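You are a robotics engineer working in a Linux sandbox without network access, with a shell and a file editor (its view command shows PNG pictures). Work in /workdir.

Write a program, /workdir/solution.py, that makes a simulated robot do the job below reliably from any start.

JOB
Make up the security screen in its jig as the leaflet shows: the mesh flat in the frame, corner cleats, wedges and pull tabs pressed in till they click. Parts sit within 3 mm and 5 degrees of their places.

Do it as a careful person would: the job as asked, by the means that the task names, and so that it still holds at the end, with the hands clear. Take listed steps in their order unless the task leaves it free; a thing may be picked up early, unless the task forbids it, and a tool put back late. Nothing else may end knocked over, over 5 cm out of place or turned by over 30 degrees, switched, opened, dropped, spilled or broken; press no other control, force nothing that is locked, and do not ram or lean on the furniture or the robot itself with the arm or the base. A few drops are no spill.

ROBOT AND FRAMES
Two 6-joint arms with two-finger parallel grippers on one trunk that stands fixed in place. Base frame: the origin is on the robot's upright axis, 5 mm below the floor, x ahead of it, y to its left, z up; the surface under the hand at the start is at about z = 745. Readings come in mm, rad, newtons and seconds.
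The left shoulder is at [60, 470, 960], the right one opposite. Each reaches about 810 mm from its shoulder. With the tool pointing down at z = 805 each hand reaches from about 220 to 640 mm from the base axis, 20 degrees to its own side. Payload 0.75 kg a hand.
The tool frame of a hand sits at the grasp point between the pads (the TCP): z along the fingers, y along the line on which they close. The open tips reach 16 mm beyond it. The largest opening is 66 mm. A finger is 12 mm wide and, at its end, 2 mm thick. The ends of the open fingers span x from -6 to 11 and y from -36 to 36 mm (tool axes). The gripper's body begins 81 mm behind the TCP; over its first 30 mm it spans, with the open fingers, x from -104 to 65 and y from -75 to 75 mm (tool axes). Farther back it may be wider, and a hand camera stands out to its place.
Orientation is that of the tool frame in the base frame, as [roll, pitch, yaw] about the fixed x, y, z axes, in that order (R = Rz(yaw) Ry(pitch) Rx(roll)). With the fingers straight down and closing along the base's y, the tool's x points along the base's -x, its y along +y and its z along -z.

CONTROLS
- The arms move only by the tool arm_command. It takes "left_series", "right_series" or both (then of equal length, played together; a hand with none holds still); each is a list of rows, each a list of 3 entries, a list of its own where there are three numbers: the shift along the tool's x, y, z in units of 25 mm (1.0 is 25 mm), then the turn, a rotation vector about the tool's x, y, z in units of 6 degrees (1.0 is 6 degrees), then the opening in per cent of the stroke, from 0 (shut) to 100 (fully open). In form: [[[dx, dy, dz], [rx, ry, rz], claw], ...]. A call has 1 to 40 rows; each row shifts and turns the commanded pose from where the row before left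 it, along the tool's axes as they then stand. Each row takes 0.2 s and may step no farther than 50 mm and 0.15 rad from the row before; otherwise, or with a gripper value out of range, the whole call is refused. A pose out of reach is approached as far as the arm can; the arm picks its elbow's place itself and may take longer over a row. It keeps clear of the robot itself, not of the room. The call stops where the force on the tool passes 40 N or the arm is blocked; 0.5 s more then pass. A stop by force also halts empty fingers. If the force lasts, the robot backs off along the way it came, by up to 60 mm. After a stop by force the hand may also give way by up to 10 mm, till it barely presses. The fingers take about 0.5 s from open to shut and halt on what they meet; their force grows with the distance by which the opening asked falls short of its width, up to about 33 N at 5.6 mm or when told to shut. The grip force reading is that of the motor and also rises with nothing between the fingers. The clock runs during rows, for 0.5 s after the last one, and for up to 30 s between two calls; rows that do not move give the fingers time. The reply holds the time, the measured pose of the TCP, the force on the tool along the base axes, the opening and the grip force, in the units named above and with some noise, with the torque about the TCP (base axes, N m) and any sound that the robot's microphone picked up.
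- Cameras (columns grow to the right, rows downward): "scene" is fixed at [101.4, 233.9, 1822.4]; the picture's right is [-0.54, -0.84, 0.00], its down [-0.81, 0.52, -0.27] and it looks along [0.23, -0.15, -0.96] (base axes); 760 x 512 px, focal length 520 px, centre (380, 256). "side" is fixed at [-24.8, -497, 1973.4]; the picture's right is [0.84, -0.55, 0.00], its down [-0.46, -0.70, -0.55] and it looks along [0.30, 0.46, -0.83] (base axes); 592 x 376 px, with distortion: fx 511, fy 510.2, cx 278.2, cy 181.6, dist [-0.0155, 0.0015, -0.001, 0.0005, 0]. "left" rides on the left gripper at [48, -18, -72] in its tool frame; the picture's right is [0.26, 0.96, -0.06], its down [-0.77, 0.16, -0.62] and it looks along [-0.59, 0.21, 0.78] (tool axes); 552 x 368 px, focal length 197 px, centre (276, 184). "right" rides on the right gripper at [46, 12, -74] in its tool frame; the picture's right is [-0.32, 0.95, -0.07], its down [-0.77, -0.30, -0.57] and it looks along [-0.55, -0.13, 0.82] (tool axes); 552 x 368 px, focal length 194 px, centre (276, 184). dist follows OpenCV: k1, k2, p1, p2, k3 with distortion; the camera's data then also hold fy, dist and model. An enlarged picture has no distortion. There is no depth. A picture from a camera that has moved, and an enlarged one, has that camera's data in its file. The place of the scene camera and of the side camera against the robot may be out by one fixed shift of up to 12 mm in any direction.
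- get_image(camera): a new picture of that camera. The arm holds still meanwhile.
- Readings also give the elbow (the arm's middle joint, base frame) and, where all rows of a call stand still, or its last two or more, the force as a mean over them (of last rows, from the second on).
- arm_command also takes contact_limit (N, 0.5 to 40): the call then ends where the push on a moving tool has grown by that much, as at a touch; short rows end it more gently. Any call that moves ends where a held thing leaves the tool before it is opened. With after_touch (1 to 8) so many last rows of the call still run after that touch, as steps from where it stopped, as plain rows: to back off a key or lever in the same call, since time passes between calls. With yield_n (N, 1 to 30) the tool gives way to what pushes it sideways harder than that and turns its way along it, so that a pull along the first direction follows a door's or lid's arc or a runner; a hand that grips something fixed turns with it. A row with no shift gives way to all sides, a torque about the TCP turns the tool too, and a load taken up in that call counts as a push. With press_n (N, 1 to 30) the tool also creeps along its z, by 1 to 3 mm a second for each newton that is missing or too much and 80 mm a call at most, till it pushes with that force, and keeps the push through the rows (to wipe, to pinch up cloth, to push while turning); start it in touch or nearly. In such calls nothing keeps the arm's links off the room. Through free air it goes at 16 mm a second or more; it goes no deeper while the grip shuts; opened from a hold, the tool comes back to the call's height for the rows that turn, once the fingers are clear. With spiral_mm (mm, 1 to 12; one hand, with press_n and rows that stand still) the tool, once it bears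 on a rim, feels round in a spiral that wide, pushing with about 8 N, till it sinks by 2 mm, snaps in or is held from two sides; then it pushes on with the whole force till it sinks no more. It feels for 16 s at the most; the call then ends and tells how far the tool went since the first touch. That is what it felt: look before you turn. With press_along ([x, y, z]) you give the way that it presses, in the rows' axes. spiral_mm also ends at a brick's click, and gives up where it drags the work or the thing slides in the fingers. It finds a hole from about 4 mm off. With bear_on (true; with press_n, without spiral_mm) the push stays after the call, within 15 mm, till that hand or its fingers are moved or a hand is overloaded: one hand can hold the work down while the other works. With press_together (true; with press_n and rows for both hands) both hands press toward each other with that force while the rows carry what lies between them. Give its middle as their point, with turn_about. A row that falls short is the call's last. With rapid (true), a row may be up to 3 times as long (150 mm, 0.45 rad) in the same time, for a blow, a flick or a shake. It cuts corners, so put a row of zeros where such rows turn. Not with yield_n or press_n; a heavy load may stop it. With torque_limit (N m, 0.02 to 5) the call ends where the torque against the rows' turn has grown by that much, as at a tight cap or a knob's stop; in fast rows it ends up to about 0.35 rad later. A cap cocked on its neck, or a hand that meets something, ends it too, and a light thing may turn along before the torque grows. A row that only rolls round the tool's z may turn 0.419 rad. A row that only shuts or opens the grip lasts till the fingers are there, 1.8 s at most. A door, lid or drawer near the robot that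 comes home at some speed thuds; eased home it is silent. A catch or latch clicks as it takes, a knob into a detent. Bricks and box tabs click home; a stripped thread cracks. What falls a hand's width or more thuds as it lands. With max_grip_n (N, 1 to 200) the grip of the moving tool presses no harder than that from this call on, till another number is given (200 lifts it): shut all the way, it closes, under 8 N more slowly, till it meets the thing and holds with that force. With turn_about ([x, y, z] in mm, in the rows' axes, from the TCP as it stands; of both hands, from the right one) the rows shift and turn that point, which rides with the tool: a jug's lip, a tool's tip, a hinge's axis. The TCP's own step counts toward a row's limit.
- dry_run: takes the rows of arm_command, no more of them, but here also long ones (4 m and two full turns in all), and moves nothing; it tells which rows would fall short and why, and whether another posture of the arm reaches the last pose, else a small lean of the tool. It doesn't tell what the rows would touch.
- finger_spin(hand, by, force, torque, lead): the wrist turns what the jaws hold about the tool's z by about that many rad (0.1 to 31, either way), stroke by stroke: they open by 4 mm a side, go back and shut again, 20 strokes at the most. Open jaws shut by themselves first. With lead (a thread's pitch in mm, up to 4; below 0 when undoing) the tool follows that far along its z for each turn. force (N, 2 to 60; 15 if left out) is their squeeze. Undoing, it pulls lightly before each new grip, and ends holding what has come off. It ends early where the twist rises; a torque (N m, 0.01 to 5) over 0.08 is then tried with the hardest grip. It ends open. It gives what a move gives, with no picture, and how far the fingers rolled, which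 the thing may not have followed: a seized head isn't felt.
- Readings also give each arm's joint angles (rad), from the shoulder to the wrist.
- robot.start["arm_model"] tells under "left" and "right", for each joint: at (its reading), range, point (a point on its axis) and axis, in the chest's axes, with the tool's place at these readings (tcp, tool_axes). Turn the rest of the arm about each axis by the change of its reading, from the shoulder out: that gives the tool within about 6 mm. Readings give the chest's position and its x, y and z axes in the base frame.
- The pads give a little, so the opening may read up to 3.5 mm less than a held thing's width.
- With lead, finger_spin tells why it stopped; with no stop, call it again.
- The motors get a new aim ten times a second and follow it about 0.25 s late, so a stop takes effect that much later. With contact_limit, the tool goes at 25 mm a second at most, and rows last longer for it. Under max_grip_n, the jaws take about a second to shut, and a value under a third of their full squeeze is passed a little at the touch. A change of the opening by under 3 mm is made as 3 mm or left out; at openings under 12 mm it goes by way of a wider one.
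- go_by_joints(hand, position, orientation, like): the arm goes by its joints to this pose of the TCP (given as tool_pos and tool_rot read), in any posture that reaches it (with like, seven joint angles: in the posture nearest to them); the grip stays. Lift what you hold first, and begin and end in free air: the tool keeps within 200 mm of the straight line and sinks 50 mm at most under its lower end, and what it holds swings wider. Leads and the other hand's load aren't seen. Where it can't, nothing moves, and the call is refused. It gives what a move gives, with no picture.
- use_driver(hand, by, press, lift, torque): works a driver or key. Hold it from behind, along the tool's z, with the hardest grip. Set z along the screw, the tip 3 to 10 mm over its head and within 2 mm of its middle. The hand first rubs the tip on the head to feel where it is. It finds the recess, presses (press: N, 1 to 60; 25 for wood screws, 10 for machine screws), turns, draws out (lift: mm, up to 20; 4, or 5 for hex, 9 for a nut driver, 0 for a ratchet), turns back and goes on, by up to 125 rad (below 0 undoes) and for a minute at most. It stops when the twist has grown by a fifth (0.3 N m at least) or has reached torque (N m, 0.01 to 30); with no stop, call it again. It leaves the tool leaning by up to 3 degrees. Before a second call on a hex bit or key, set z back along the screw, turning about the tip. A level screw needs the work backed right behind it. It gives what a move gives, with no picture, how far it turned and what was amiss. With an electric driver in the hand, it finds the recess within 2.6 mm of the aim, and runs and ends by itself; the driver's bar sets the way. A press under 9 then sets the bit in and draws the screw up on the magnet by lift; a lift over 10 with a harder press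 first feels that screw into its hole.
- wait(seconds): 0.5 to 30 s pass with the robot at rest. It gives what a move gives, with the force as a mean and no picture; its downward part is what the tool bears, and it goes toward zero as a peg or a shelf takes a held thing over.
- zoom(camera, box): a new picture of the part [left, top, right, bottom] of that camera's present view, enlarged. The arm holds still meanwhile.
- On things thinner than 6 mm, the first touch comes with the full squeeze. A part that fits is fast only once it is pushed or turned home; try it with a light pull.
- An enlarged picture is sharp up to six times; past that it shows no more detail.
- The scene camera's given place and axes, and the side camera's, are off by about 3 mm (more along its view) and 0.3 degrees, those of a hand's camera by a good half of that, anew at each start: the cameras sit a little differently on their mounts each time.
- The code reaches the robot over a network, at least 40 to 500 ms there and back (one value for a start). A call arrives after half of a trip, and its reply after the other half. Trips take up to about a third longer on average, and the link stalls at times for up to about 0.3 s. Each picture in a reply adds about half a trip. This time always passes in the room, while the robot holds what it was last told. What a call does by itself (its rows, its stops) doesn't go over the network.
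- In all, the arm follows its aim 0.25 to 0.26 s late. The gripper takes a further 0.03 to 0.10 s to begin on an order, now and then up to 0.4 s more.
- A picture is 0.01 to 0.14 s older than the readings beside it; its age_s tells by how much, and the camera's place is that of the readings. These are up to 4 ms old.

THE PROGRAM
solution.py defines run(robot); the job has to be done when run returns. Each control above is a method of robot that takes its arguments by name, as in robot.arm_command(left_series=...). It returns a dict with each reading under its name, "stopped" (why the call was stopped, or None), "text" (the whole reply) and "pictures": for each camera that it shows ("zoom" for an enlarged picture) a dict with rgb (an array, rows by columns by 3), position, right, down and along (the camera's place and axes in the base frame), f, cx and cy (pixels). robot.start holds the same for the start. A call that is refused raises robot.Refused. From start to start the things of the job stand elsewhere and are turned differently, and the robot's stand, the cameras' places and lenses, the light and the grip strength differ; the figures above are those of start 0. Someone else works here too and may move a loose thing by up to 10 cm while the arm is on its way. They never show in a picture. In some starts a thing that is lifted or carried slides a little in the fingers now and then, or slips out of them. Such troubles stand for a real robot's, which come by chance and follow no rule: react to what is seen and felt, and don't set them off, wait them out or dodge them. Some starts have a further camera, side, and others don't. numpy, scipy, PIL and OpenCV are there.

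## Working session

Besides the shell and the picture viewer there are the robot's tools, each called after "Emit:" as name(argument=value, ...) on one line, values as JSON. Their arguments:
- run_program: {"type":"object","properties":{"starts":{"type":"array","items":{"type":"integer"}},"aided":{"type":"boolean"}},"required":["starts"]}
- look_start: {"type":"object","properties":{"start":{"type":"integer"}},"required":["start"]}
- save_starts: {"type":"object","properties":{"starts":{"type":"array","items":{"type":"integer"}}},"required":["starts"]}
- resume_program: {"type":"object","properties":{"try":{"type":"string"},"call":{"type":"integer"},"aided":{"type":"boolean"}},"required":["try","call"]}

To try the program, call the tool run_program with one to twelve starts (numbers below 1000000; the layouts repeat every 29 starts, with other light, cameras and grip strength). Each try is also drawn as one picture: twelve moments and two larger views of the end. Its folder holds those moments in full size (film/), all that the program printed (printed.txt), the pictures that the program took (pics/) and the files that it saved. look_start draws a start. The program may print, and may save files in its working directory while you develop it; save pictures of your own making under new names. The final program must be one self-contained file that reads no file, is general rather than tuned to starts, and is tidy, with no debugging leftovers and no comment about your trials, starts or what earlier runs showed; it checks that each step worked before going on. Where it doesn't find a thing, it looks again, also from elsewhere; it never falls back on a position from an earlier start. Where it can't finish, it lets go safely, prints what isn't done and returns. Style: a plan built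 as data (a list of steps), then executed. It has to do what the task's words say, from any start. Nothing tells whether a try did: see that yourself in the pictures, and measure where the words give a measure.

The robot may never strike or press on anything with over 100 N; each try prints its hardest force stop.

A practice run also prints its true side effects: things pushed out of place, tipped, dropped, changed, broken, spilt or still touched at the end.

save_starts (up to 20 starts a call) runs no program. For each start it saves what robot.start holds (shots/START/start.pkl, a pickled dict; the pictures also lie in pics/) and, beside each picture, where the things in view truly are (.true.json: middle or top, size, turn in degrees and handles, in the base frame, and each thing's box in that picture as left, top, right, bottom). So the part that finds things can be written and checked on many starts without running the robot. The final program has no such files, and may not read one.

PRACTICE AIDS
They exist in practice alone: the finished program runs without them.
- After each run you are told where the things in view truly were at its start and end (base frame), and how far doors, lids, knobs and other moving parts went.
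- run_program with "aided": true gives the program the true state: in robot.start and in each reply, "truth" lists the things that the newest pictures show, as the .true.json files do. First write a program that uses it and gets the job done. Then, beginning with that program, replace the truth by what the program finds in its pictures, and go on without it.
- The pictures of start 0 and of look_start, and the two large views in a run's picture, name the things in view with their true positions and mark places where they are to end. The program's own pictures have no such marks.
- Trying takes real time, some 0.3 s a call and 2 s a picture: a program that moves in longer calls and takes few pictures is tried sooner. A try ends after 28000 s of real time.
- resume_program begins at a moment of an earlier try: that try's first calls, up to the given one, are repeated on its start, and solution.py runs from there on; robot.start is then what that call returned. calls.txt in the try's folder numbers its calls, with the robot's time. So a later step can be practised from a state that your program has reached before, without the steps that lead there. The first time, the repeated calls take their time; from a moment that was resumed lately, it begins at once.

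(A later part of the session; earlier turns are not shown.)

```bash
cd /workdir && cat src/b_shape.py src/c_match.py
```

```text
# ---------------------------------------------------------------- solid models

# A solid is a convex body through rings of equally many points; its edges may be rounded.
Solid = namedtuple('Solid', 'rings colour rounding', defaults=(0.0,))
Body = namedtuple('Body', 'shape pose')

GREY, YELLOW, BROWN, GREEN = (120, 120, 118), (215, 180, 105), (190, 140, 80), (48, 92, 60)
WHITE, DARK, BLACK = (225, 222, 210), (58, 58, 56), (44, 44, 44)


def block(xs, ys, zs, colour, rounding=0.0, top=None, foot=None):
    """A box; top and foot give the width and height of a chamfer there."""
    (x0, x1), (y0, y1), (z0, z1) = sorted(xs), sorted(ys), zs
    levels = [(z0, foot[0]), (z0 + foot[1], 0)] if foot else [(z0, 0)]
    levels += [(z1 - top[1], 0), (z1, top[0])] if top else [(z1, 0)]
    return Solid([[(x0 + d, y0 + d, z), (x1 - d, y0 + d, z), (x1 - d, y1 - d, z), (x0 + d, y1 - d, z)]
                  for z, d in levels], colour, rounding)


def faces_and_edges(rings):
    """The planes of a convex solid, and its edges with the normals of the two faces beside each."""
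    count, sides = rings.shape[:2]
    following = np.roll(rings, -1, 1)
    walls = np.cross(following[1:] - rings[:-1], rings[1:] - following[:-1]).reshape(-1, 3)
    lids = [np.cross(ring[1] - ring[0], ring[2] - ring[0]) for ring in (rings[0], rings[-1])]
    anchors = np.vstack([rings[:-1].reshape(-1, 3), rings[0, 0], rings[-1, 0]])
    normals = unit(np.vstack([walls, lids]))
    normals *= np.sign(((anchors - rings.mean((0, 1))) * normals).sum(1))[:, None]
    edges = []
    for level, i in itertools.product(range(count), range(sides)):
        below = (level - 1) * sides + i if level else -2
        above = level * sides + i if level < count - 1 else -1
        edges.append((rings[level, i], following[level, i], normals[below], normals[above]))
        if level < count - 1:
            beside = level * sides + (i - 1) % sides
            edges.append((rings[level, i], rings[level + 1, i], normals[beside], normals[above]))
    return np.c_[normals, (normals * anchors).sum(1)], edges


class Shape:
    """A union of solids, with points sampled along their edges."""
    SPACING = 1.2

    def __init__(self, solids, scale=1.0):
        planes, rows, corners = [], [], []
        for solid in solids:
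            rings = np.array(solid.rings, float) * scale
            faces, edges = faces_and_edges(rings)
            planes.append(faces)
            corners.append(rings.reshape(-1, 3))
            for a, b, first, second in edges:
                count = max(1, round(np.linalg.norm(b - a) / self.SPACING))
                points = a + np.outer((np.arange(count) + 0.5) / count, b - a)
                rows.append(np.c_[points, np.tile(np.r_[unit(b - a), first, second, solid.rounding], (count, 1))])
        most = max(len(faces) for faces in planes)
        planes = np.array([faces[np.arange(most) % len(faces)] for faces in planes])
        self.normals, self.offsets = planes[..., :3], planes[..., 3]
        self.colours = np.array([solid.colour for solid in solids], float)
        self.lows, self.highs = (np.array([pick(c, axis=0) for c in corners]) for pick in (np.min, np.max))
        self.corners = np.vstack(corners)
        self.low, self.high = self.corners.min(0), self.corners.max(0)
        self.middle = (self.low + self.high) / 2
        self.radius = np.linalg.norm(self.high - self.low) / 2
        rows = np.vstack(rows)
        self.points, self.tangents, self.first, self.second = np.split(rows[:, :12], 4, axis=1)
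        self.rounding = rows[:, 12]
        self.rank = np.arange(len(rows)) * 0.6180339887 % 1
        self.probes = np.vstack([self.corners, self.points[self.rank < 0.2]])

    def distance(self, points, within=30.0):
        """About how far the points lie outside the shape, up to a limit; below zero inside."""
        result = np.full(len(points), within)
        near = np.flatnonzero(((points > self.low - within) & (points < self.high + within)).all(1))
        if len(near):
            heights = (points[near] @ self.normals.reshape(-1, 3).T).reshape(-1, *self.offsets.shape)
            result[near] = np.minimum((heights - self.offsets).max(2).min(1), within)
        return result

    def cast(self, eye, rays):
        """For the rays that hit the shape: their numbers, lengths, and the normals and colours they meet."""
        rays = np.where(np.abs(rays) < 1e-9, 1e-9, rays)

        def passes(low, high, directions):
            a, b = (low - eye) / directions, (high - eye) / directions
            return np.maximum(np.minimum(a, b).max(-1), 0) <= np.maximum(a, b).min(-1)

        near = np.flatnonzero(passes(self.low, self.high, rays))
        ray, solid = np.nonzero(passes(self.lows, self.highs, rays[near, None]))
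        ray = near[ray]
        rate = np.einsum('nkj,nj->nk', self.normals[solid], rays[ray])
        rate = np.where(np.abs(rate) < 1e-12, 1e-12, rate)
        crossing = (self.offsets - self.normals @ eye)[solid] / rate
        entries = np.where(rate < 0, crossing, -np.inf)
        length = entries.max(1)
        hits = np.flatnonzero((length > 0) & (length < np.where(rate > 0, crossing, np.inf).min(1)))
        hits = hits[np.argsort(length[hits])]
        hits = hits[np.unique(ray[hits], return_index=True)[1]]
        return ray[hits], length[hits], self.normals[solid[hits], entries[hits].argmax(1)], self.colours[solid[hits]]


def gap(body, others, within=30.0):
    """About how far a body is from the nearest of the others, up to a limit."""
    least = within
    for other in others:
        motion = inv(other.pose) @ body.pose
        spacing = np.linalg.norm(apply(motion, body.shape.middle) - other.shape.middle)
        if spacing < body.shape.radius + other.shape.radius + within:
            least = min(least, other.shape.distance(apply(motion, body.shape.probes), within).min(),
                        body.shape.distance(apply(inv(motion), other.shape.probes), within).min())
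    return least


SIDES = (1, -1)
QUARTERS = tuple(itertools.product(SIDES, SIDES))
FRAME_LONG, FRAME_SHORT = 120.0, 90.0
BAR_WIDTH, BAR_HEIGHT, BAR_FLOOR, BAR_LEDGE = 36.0, 14.0, 6.0, 11.4
PLATE, STOP_HEIGHT, REST_HEIGHT, BOARD_FLOOR = 12.0, 6.8, 26.5, 9.0
MESH_LONG, MESH_SHORT, WIRE_PITCH = 90.0, 60.0, 60 / 23


def jig_solids():
    """Origin in the middle of the plate's top, x along the long bars."""
    solids = [block((-140, 140), (-110, 110), (-PLATE, 0), YELLOW, 1.5)]
    stops = (((120.4, 134.4), (44.4, 104.4)), ((74.4, 122.4), (90.4, 104.4)), ((58, 83.6), (28, 53.6)))
    for (a, b), (xs, ys) in itertools.product(QUARTERS, stops):
        solids.append(block(np.multiply(a, xs), np.multiply(b, ys), (0, STOP_HEIGHT), BROWN, top=(2, 3)))
    return solids


def bar_solids(half, pocket):
    """Origin under the middle of the outer wall, y inward."""
    steps = (0, 2.4, 14.8, 20.9, 27.3, 29.3, BAR_WIDTH)
    heights = (BAR_HEIGHT, BAR_FLOOR, BAR_HEIGHT, BAR_FLOOR, BAR_HEIGHT, BAR_LEDGE)
    solids = [Solid([[(end * (half - 0.35 - y), y, z) for y, z in ((a, 0), (b, 0), (b, h), (a, h))]
                     for end in SIDES], GREEN) for a, b, h in zip(steps, steps[1:], heights)]
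    ribs = [block((end * 13.3, end * 19), (2.4, 14.8), (BAR_FLOOR, BAR_HEIGHT), GREEN) for end in SIDES]
    return solids + ribs * pocket


def cleat_solids():
    """Origin under the outer corner, the legs along x and y."""
    head, plug = ((0.3, 48.3), (0.3, 15.2)), ((2.7, 47.3), (2.7, 14.5))
    return ([block(*head[::way], (7.8, 15.6), WHITE, 1.0) for way in SIDES]
            + [block(*plug[::way], (0, 7.8), WHITE, foot=(1.2, 1.8)) for way in SIDES])


def wedge_solids(half, tongue):
    """Origin under the middle of the tongue, x along it."""
    return [block((-half, half), (-8, 8), (7, 15), DARK, 1.5),
            block((-tongue, tongue), (-3, 3), (0, 7), DARK, foot=(1.1, 1.4))]


def tab_solids():
    """Origin under the middle of the plug, x along it."""
    return [block((-13, 13), (-5.8, 5.8), (0, 7.8), DARK, foot=(1.2, 1.8)),
            block((-16, 16), (-6.7, 6.7), (7.8, 12), DARK, 0.9),
            block((-13, 13), (-3.5, 3.5), (12, 28.6), DARK, 2.0)]


def mesh_solids():
    return [block((-MESH_LONG, MESH_LONG), (-MESH_SHORT, MESH_SHORT), (0, 2), DARK)]


def rest_solids():
    """The room that the rest takes up under the mesh, however it is turned."""
    rest = block((-51, 51), (-29, 29), (0, REST_HEIGHT - 3), BROWN)
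    return [Solid(apply(turn(angle * DEG * Z), rest.rings), BROWN) for angle in (-30, 0, 30)]


def board_solids():
    """Origin under the middle of the wedge board, x along its four grooves."""
    walls = (-78, -66.3, -59.7, -24.3, -17.7, 17.7, 24.3, 59.7, 66.3, 78)
    return ([block((-70, 70), (-78, 78), (0, BOARD_FLOOR), YELLOW)]
            + [block((-70, 70), ys, (BOARD_FLOOR, 16), YELLOW) for ys in zip(walls[::2], walls[1::2])])


TIP, HAND_CAMERA = np.array([3.4, 0.0, 15.4]), np.array([47.0, 0.0, -73.0])
FINGER_SECTIONS = ((15.4, -1.3, 8.6, -0.1, 0.7), (-30, -16.3, 17.9, 3.6, 20.5), (-62, -30, 26, 5, 36))


@functools.lru_cache(maxsize=200)
def finger_shape(opening, sections=FINGER_SECTIONS):
    """Both fingers in the tool frame."""
    solids = []
    for side in SIDES:
        rings = [[(x, side * (opening / 2 + y), z) for x, y in ((x0, y0), (x1, y0), (x1, y1), (x0, y1))]
                 for z, x0, x1, y0, y1 in sections]
        solids += [Solid(pair, BLACK) for pair in zip(rings, rings[1:])]
    return Shape(solids)


@functools.lru_cache(maxsize=200)
def jaws_shape(opening):
    """The fingers together with the room between them."""
    rings = [[(x, side * (opening / 2 + y), z) for x, side in ((x0, -1), (x1, -1), (x1, 1), (x0, 1))]
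             for z, x0, x1, _, y in FINGER_SECTIONS]
    return Shape([Solid(pair, BLACK) for pair in zip(rings, rings[1:])])


GRIPPER = Shape([block((-104, 65), (-75, 75), (-111, -81), BLACK), block((-60, 60), (-60, 60), (-230, -111), BLACK),
                 block((28, 68), (-42, 42), (-81, -60), BLACK)])


def trunk_solids():
    """The robot's plinth, and the room that each arm keeps free round its own foot."""
    ring = [97 * turn(k * np.pi / 4 * Z)[:3, 0] for k in range(8)]
    feet = [Solid([shoulder + ring + z * Z for z in (-220, 40)], BLACK) for shoulder in SHOULDERS.values()]
    return [block((-100, 160), (-590, 590), (740, 800), BLACK), *feet]


def leaflet_solids():
    """Origin under the middle of the lower edge; it leans back along y."""
    return [Solid([[(x, 0, 0), (x, 155, 270), (x, 220, 0)] for x in (-225, 225)], WHITE)]


# ---------------------------------------------------------------- matching models to pictures

Edges = namedtuple('Edges', 'points normals contrast weight blur')
Match = namedtuple('Match', 'motion information score share count')


class View:
    """A picture with the pose of its camera (x right, y down, z along the view)."""

    def __init__(self, picture, pose=None):
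        self.rgb = np.asarray(picture['rgb'], np.float32)
        self.focal = picture['f']
        self.centre = np.array([picture['cx'], picture['cy']]) - 0.5
        self.size = np.array(self.rgb.shape[1::-1])
        self.told = shift(np.array(picture['position'], float))
        u, _, v = np.linalg.svd(np.array([picture[axis] for axis in ('right', 'down', 'along')], float).T)
        self.told[:3, :3] = u @ v
        self.pose = self.told if pose is None else pose
        self.smooth = cv2.GaussianBlur(self.rgb, (0, 0), 0.6)
        self.glaring = False  # In glare, a dark part may look lighter than what it lies on.

    def project(self, points):
        """Pixels and depths of the points."""
        local = (np.asarray(points, float) - self.pose[:3, 3]) @ self.pose[:3, :3]
        return self.centre + self.focal * local[..., :2] / np.maximum(local[..., 2:], 1e-3), local[..., 2]

    def rays(self, pixels):
        """Directions through the pixels, each of unit depth."""
        flat = (np.asarray(pixels, float) - self.centre) / self.focal
        return flat @ self.pose[:3, :2].T + self.pose[:3, 2]

    def shows(self, pixels, margin=4):
        return ((pixels > margin) & (pixels < self.size - 1 - margin)).all(-1)

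    def woven(self, point):
        """A copy in which wire mesh near the point shows as a plain dark sheet, and its shadow doesn't."""
        patch = np.ones([int(0.575 * WIRE_PITCH * self.focal / max(self.project(point)[1], 40)) * 2 + 3] * 2)
        tone = np.log(self.smooth.mean(2) + 20)
        weave = (cv2.morphologyEx(tone, cv2.MORPH_CLOSE, patch) - cv2.morphologyEx(tone, cv2.MORPH_OPEN, patch)) ** 2
        mesh = weave / (weave + (0.04 + 2 * np.sqrt(np.percentile(weave, 25))) ** 2)
        view = copy.copy(self)
        view.smooth = np.float32(np.dstack([130 - 80 * mesh] * 3))
        return view


def sample(image, pixels):
    pixels = pixels.astype(np.float32)
    return cv2.remap(image, pixels[..., 0], pixels[..., 1], cv2.INTER_LINEAR, borderMode=cv2.BORDER_REPLICATE)


def first_hits(view, pixels, bodies, floor):
    """Depth, point, normal and colour of what the models show at the pixels; the table is the backdrop."""
    eye, rays = view.pose[:3, 3], view.rays(pixels)
    depth = (floor - eye[2]) / np.minimum(rays[:, 2], -1e-3)
    normals, colours = np.tile(Z, (len(rays), 1)), np.tile(np.array(GREY, float), (len(rays), 1))
    nearest = np.full(len(rays), np.inf)
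    for shape, pose in bodies:
        hit, length, normal, colour = shape.cast(apply(inv(pose), eye), rays @ pose[:3, :3])
        nearer = length < nearest[hit]
        hit = hit[nearer]
        nearest[hit], normals[hit], colours[hit] = length[nearer], normal[nearer] @ pose[:3, :3].T, colour[nearer]
    return nearest, eye + rays * np.where(np.isfinite(nearest), nearest, depth)[:, None], normals, colours


def heights_under(points, bodies, floor):
    """The height of the topmost of the bodies at the place of each point."""
    eye = np.r_[np.mean(points, 0)[:2], 1e5]
    heights = np.full(len(points), float(floor))
    rays = np.c_[points[:, :2], heights] - eye
    for shape, pose in bodies:
        hit, length = shape.cast(apply(inv(pose), eye), rays @ pose[:3, :3])[:2]
        heights[hit] = np.maximum(heights[hit], eye[2] + length * rays[hit, 2])
    return heights


def drawings(view, pixels, bodies, floor):
    """The log colours of the models, lit from above.  Dark parts mirror that light more or less where they are level."""
    _, spots, normals, colours = first_hits(view, pixels, bodies, floor)
    light = np.maximum(normals[:, 2], 0) * (heights_under(spots, bodies, floor) < spots[:, 2] + 1)
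    dark, rounded = colours.max(1) < 100, (colours == DARK).all(1)
    shiny = dark & (light > 0.97)
    for shape, pose in bodies:
        shiny[rounded] &= np.abs(shape.distance(apply(inv(pose), spots[rounded] - 1.5 * Z)) + 0.5) > 0.51
    colours *= (0.4 + np.where(dark, 0.3, 0.6) * light ** 2)[:, None]
    return np.log([colours + sheen * shiny[:, None] + 20 for sheen in (5, 30, 60, 90, 130, 180)])


def likeness(view, body, others, floor, cast):
    """How much of the difference between the picture and a drawing of the others goes when the body is drawn in.

    cast is the log colour in which the camera sees the grey table.  On the glossy bars, brightness counts for less.
    """
    def features(tones):
        weights = np.eye(3) - (0.26 if (body.shape.colours[0] == GREEN).all() else 0.17)
        return ((tones - tones.mean((1, 2), keepdims=True)) @ weights).reshape(len(tones), -1)

    def misfit(bodies):
        drawn = features(drawings(view, pixels, bodies, floor))
        return np.min([cdist(gain * drawn, seen, 'sqeuclidean') / (seen ** 2).sum(1) for gain in (0.55, 0.75, 1.0)])

    corners, depth = view.project(apply(body.pose, body.shape.corners))
    millimetre = view.focal / max(depth.mean(), 40)
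    rim = np.clip(corners[:, None] + 5 * millimetre * np.array(QUARTERS), -1e4, 1e4)
    area = cv2.fillConvexPoly(np.zeros(view.rgb.shape[:2], np.uint8), cv2.convexHull(np.int32(rim).reshape(-1, 2)), 1)
    pixels = np.random.default_rng(0).permutation(np.argwhere(area)[:, ::-1])[:2000]
    if len(pixels) < 100:
        return 0.0
    shifts = 0.4 * millimetre * (np.argwhere(np.ones((13, 13))) - 6)
    seen = features(sample(np.log(view.smooth + 20), pixels + shifts[:, None]) - cast)
    return 1 - misfit([body, *others]) / misfit(others)


def visible_edges(view, bodies, others, most=700):
    """Points on those edges of the bodies that should show in the view, with the contrast to expect."""
    eye, found = view.pose[:3, 3], []
    for shape, pose in bodies:
        points, tangents = apply(pose, shape.points), shape.tangents @ pose[:3, :3].T
        pixels, depth = view.project(points)
        run = view.project(points + Shape.SPACING * tangents)[0] - pixels
        rank = shape.rank / np.maximum(np.linalg.norm(run, axis=1), 1e-6)
        use = view.shows(pixels) & (depth > 20) & (rank < 0.3)
        found.append((points[use], tangents[use], pixels[use], depth[use], unit(run[use]), rank[use],
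                      shape.first[use] @ pose[:3, :3].T, shape.second[use] @ pose[:3, :3].T, shape.rounding[use]))
    found = [np.concatenate(column) for column in zip(*found)]
    facing = np.array([((eye - found[0]) * normals).sum(1) > 0 for normals in found[6:8]])
    use = np.flatnonzero(facing.any(0))
    use = use[np.argsort(found[5][use])[:3 * most]]
    points, tangents, pixels, depth, run, _, first, second, rounding = (column[use] for column in found)
    outline = ~facing.all(0)[use]
    across = run[:, ::-1] * (-1, 1)

    beside = np.vstack([pixels - 1.1 * across, pixels + 1.1 * across])
    hits = first_hits(view, beside, [*bodies, *others], points[:, 2].min(initial=eye[2]) - 1)
    depths, spots, normals, colours = (np.array(np.split(column, 2)) for column in hits)
    own = np.abs(((points - spots) * normals).sum(2)) < 0.1
    tones = np.log(colours * (0.65 + 0.35 * normals[..., 2:]) + 20)
    step = np.log((colours[1] + 20) / (colours[0] + 20))
    lighter = step.mean(1, keepdims=True)
    by_hue = (np.abs(lighter) < 0.2) & (np.ptp(step, axis=1, keepdims=True) > 0.35)
    contrast = np.where(by_hue, 1.5 * (step - lighter), tones[1] - tones[0])
    strength = np.linalg.norm(contrast, axis=1)
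    seen = (own | (depths > depth)).all(0) & ((strength > 0.02) | ~own.all(0) | (normals[0] != normals[1]).any(1))

    skin = unit(np.cross(points - eye, tangents))
    skin = np.where(outline[:, None], skin * np.sign((skin * (first + second)).sum(1))[:, None], unit(first + second))
    points = points + rounding[:, None] * (skin - first - second)
    blur = np.hypot(1, np.where(outline, 0.1, 0.6) * rounding * view.focal / depth)
    sure = (strength > 0.45) & (colours[0] != colours[1]).any(1)
    use = np.flatnonzero(seen)[:most]
    return Edges(points[use], across[use], (unit(contrast) * sure[:, None])[use] * (not view.glaring),
                 np.where(sure, 1.0, np.clip(strength, 0.25, 0.6))[use], blur[use])


def edge_rates(view, edges, pivot):
    """How far each edge point moves across its edge, in pixels, for each component of a twist."""
    pixels, depth = view.project(edges.points)
    slope = np.c_[edges.normals * view.focal, -(edges.normals * (pixels - view.centre)).sum(1)] / depth[:, None]
    slope = slope @ view.pose[:3, :3].T
    return np.c_[slope, np.cross(edges.points - pivot, slope)]


def edge_evidence(steps, contrast, half):
    """How much the steps of log colour look like the expected edges, from 0 to 1."""
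    size = np.where(contrast.any(-1), np.maximum((steps * contrast).sum(-1), 0) / 2, np.linalg.norm(steps, axis=-1))
    return size ** 2 / (size ** 2 + half ** 2)


def edge_peaks(view, edges, reach, count):
    """The likeliest picture edges across each model edge: their offsets in pixels and their evidence."""
    offsets = np.arange(-reach - 2, reach + 2.01, 0.5)
    lines = view.project(edges.points)[0][:, None] + offsets[:, None] * edges.normals[:, None]
    along = edges.normals[:, None, ::-1] * (-1, 1)
    profile = sum(sample(view.smooth, lines + k * along) for k in (-2.4, -1.2, 0, 1.2, 2.4)) / 5
    slope = np.linalg.norm(profile[:, 4:-2] - profile[:, 2:-4], axis=2)
    before, here, after = slope[:, :-2], slope[:, 1:-1], slope[:, 2:]
    tones = np.log(profile + 20)
    evidence = edge_evidence(tones[:, 7:-1] - tones[:, 1:-7], edges.contrast[:, None], 0.12)
    evidence *= (here >= before) & (here > after)
    places = offsets[4:-4] + np.clip(0.25 * (before - after) / np.minimum(before - 2 * here + after, -1e-6), -1, 1)
    best = np.argsort(-evidence, axis=1)[:, :count]
    return np.take_along_axis(places, best, 1), np.take_along_axis(evidence, best, 1)


def draws(covariance, count):
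    """Twists spread by the covariance; the first is zero."""
    values, axes = np.linalg.eigh(covariance)
    noise = np.random.default_rng(count).standard_normal((count, 6))
    noise[0] = 0
    return noise * np.sqrt(np.maximum(values, 0)) @ axes.T


def distinct(twists, scores, rates, spacing, count):
    """The best twists that move the edges differently from each other."""
    metric, kept = rates.T @ rates / len(rates), []
    twists = twists[np.argsort(-scores)]
    while len(twists) and len(kept) < count:
        kept.append(twists[0])
        gaps = twists - twists[0]
        twists = twists[((gaps @ metric) * gaps).sum(1) > spacing ** 2]
    return kept


def rough_twists(view, edges, pivot, doubt, count):
    """Searches widely, on a blurred picture, for twists that lay the model's edges near edges."""
    rates = edge_rates(view, edges, pivot)
    edges = Edges(*(column[:220] for column in edges))
    tones = np.log(view.smooth + 20)
    stiffness = np.linalg.inv(doubt)

    def scores(twists, blur):
        image = cv2.GaussianBlur(tones, (0, 0), blur)
        turns = Rotation.from_rotvec(twists[:, 3:]).as_matrix()
        pixels = view.project((edges.points - pivot) @ turns.transpose(0, 2, 1) + (pivot + twists[:, None, :3]))[0]
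        steps = sample(image, pixels + 1.5 * blur * edges.normals) - sample(image, pixels - 1.5 * blur * edges.normals)
        fit = edge_evidence(steps, edges.contrast.astype(np.float32), 0.25) @ edges.weight / edges.weight.sum()
        return fit - 0.004 * ((twists @ stiffness) * twists).sum(1)

    twists = 1.2 * draws(doubt, 2500)
    for blur, keep in ((4.0, 24), (2.5, 16)):
        best = distinct(twists, scores(twists, blur), rates, 1.5 * blur, keep)
        local = np.linalg.inv(stiffness + rates.T @ rates / len(rates) / (0.6 * blur) ** 2)
        twists = (np.array(best)[:, None] + draws(local, 60)).reshape(-1, 6)
    return distinct(twists, scores(twists, 2.0), rates, 6.0, count)


def settle(rates, peaks, edges, stiffness, pull, twists, windows):
    """Moves each twist to where the model's edges lie on peaks; gives the best, its fit and information."""
    places, evidence = (column.astype(np.float32) for column in peaks)
    products = (rates[:, :, None] * rates[:, None]).reshape(-1, 36)
    for window in windows:
        width = (window * edges.blur).astype(np.float32)
        moved = (twists @ rates.T).astype(np.float32)
        bond = evidence / (1 + ((places - moved[..., None]) / width[:, None]) ** 2) ** 2
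        choice = bond.argmax(2)
        aims = places[np.arange(len(places)), choice]
        bond = np.take_along_axis(bond, choice[..., None], 2)[..., 0] * edges.weight
        weights = bond / width ** 2
        information = (weights @ products).reshape(-1, 6, 6)
        twists = np.linalg.solve(information + stiffness, ((weights * aims) @ rates + stiffness @ pull)[..., None])[..., 0]
    best = np.argmax(bond.sum(1) - 0.7 * (((twists - pull) @ stiffness) * (twists - pull)).sum(1))
    return twists[best], bond[best].sum(), information[best]


def match(sights, bodies, pivot, doubt):
    """The rigid motion of the bodies that fits the pictures best.

    sights are pairs of a view and the other bodies in it; doubt is the covariance of a twist about the pivot.
    """
    stiffness = np.linalg.inv(doubt)
    nothing = Match(np.eye(4), np.zeros((6, 6)), -np.inf, 0.0, 0.0)

    def refined(motion, reach, starts, windows):
        moved = [Body(shape, motion @ pose) for shape, pose in bodies]
        about = apply(motion, pivot)
        traced = [(view, visible_edges(view, moved, others)) for view, others in sights]
        traced = [(view, edges) for view, edges in traced if len(edges.points) > 5]
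        if not traced:
            return nothing
        rates = np.vstack([edge_rates(view, edges, about) for view, edges in traced])
        peaks = [np.vstack(column) for column in zip(*(edge_peaks(*pair, reach, 2 + reach // 4) for pair in traced))]
        edges = Edges(*(np.concatenate(column) for column in zip(*(edges for _, edges in traced))))
        local = np.linalg.inv(stiffness + rates.T @ rates / len(rates) / (reach / 5) ** 2)
        pull = -twist_between(np.eye(4), motion, pivot)
        twist, fit, information = settle(rates, peaks, edges, stiffness, pull, draws(local, starts), windows)
        total = edges.weight.sum()
        score = fit - 0.3 * total - 0.7 * (twist - pull) @ stiffness @ (twist - pull)
        return Match(twisted(motion, twist, about), information, score, fit / total, fit)

    view, others = sights[0]
    edges = visible_edges(view, bodies, others)
    if len(edges.points) <= 5:
        return nothing
    rates = edge_rates(view, edges, pivot)
    spread = np.sqrt(((rates @ doubt) * rates).sum(1).mean())
    twists = rough_twists(view, edges, pivot, doubt, 3) if spread > 4 else [np.zeros(6)]
    trials = [refined(twisted(np.eye(4), twist, pivot), 12, 40, (4, 3, 2.5, 2, 1.5, 1.5)) for twist in twists]
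    trials = [refined(trial.motion, 6, 8, (2.5, 2, 1.5, 1.5)) for trial in sorted(trials, key=lambda t: -t.score)[:2]]
    return refined(max(trials, key=lambda trial: trial.score).motion, 4, 1, (1.5, 1.3, 1.3, 1.3))


def best_guess(sights, shape, pivot, guesses):
    """Matches each guess of (pose, doubt, head start); gives the pose that fits best and the share of its edges."""
    trials = [(match(sights, [Body(shape, pose)], pivot, doubt), pose, start) for pose, doubt, start in guesses]
    found, pose, _ = max(trials, key=lambda trial: trial[0].score + trial[2])
    return found.motion @ pose, found.share


def match_weave(view, body):
    """The pose of a level wire mesh near the body's, and the share of it in which the period of its wires shows."""
    (shape, pose), fine, size = body, 6, 2560
    pitch, marks = WIRE_PITCH * shape.high[0] / MESH_LONG, np.arange(-65, 65, 1 / fine)
    grid, wave = np.dstack(np.meshgrid(pitch * marks, pitch * marks, 1.0, indexing='ij')), np.exp(2j * np.pi * marks)
    halves, crossings = shape.high[:2] / pitch, marks[::fine]

    def grain():
        tones = np.log(sample(view.rgb, view.project(apply(pose, grid))[0]) + 20)
        return tones - cv2.GaussianBlur(tones, (0, 0), 4)

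    def ripple(axis, middles=marks, breadth=3.3):
        """From 0 to 1, how clearly the wires that run along the axis show: along it, in strips with these middles."""
        strips = np.exp(-0.5 * ((marks - np.c_[middles]) / breadth) ** 2) / (2.5 * breadth * fine)
        energy = (np.abs(np.tensordot(grain(), strips * wave, (1 - axis, 1))) ** 2).sum(1)
        return energy / (energy + 0.022 ** 2)

    clear_of_frame = np.outer(*np.clip((np.c_[halves] - 3 - np.abs(marks)) / 3, 0, 1))
    layers = (np.pad(np.float32(layer * clear_of_frame), (0, size - len(marks))) for layer in np.moveaxis(grain(), 2, 0))
    power = np.fft.fftshift(sum((cv2.dft(layer, flags=cv2.DFT_COMPLEX_OUTPUT) ** 2).sum(2) for layer in layers))
    yaws = np.linspace(-45, 135, 9000, endpoint=False) * DEG
    rings = size / fine * np.linspace(0.97, 1.02, 25)[:, None, None] * np.c_[np.sin(yaws), np.cos(yaws)]
    ring = sample(power, size / 2 + rings).max(0).reshape(2, -1).sum(0)
    pose = pose @ turn(yaws[gaussian_filter1d(ring, 8).argmax()] * Z)
    # The middle of the mesh is at a crossing of two wires; the ends of the wires tell at which.
    pose = pose @ shift(*(np.angle(-ripple(axis).sum(1) @ wave) * pitch / (2 * np.pi) for axis in (0, 1)), 0)
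    woven, window = np.minimum(ripple(0), ripple(1).T), [2 * round(fine * half) + 1 for half in halves]
    shares = np.array([cv2.blur(woven, window[::-way])[::fine, ::fine] for way in SIDES])
    crosswise, *crossing = np.unravel_index(shares.argmax(), shares.shape)
    pose, near = pose @ shift(*(pitch * crossings[crossing]), 0) @ turn(crosswise * np.pi / 2 * Z), np.arange(-2, 3)
    ends = [(np.abs(marks - np.c_[near]) < halves[axis]) @ ripple(axis, [0], 0.4 * halves[1 - axis]) for axis in (0, 1)]
    return pose @ shift(*(pitch * near[sums.argmax()] for sums in ends), 0), shares.max()


def doubt_of(shifts, turns, axes=np.eye(3)):
    """The covariance of a twist from its deviations, in mm and degrees, along the given axes."""
    frame = np.kron(np.eye(2), axes[:3, :3])
    return frame @ np.diag(np.r_[np.ones(3) * shifts, np.ones(3) * turns * DEG] ** 2) @ frame.T
```

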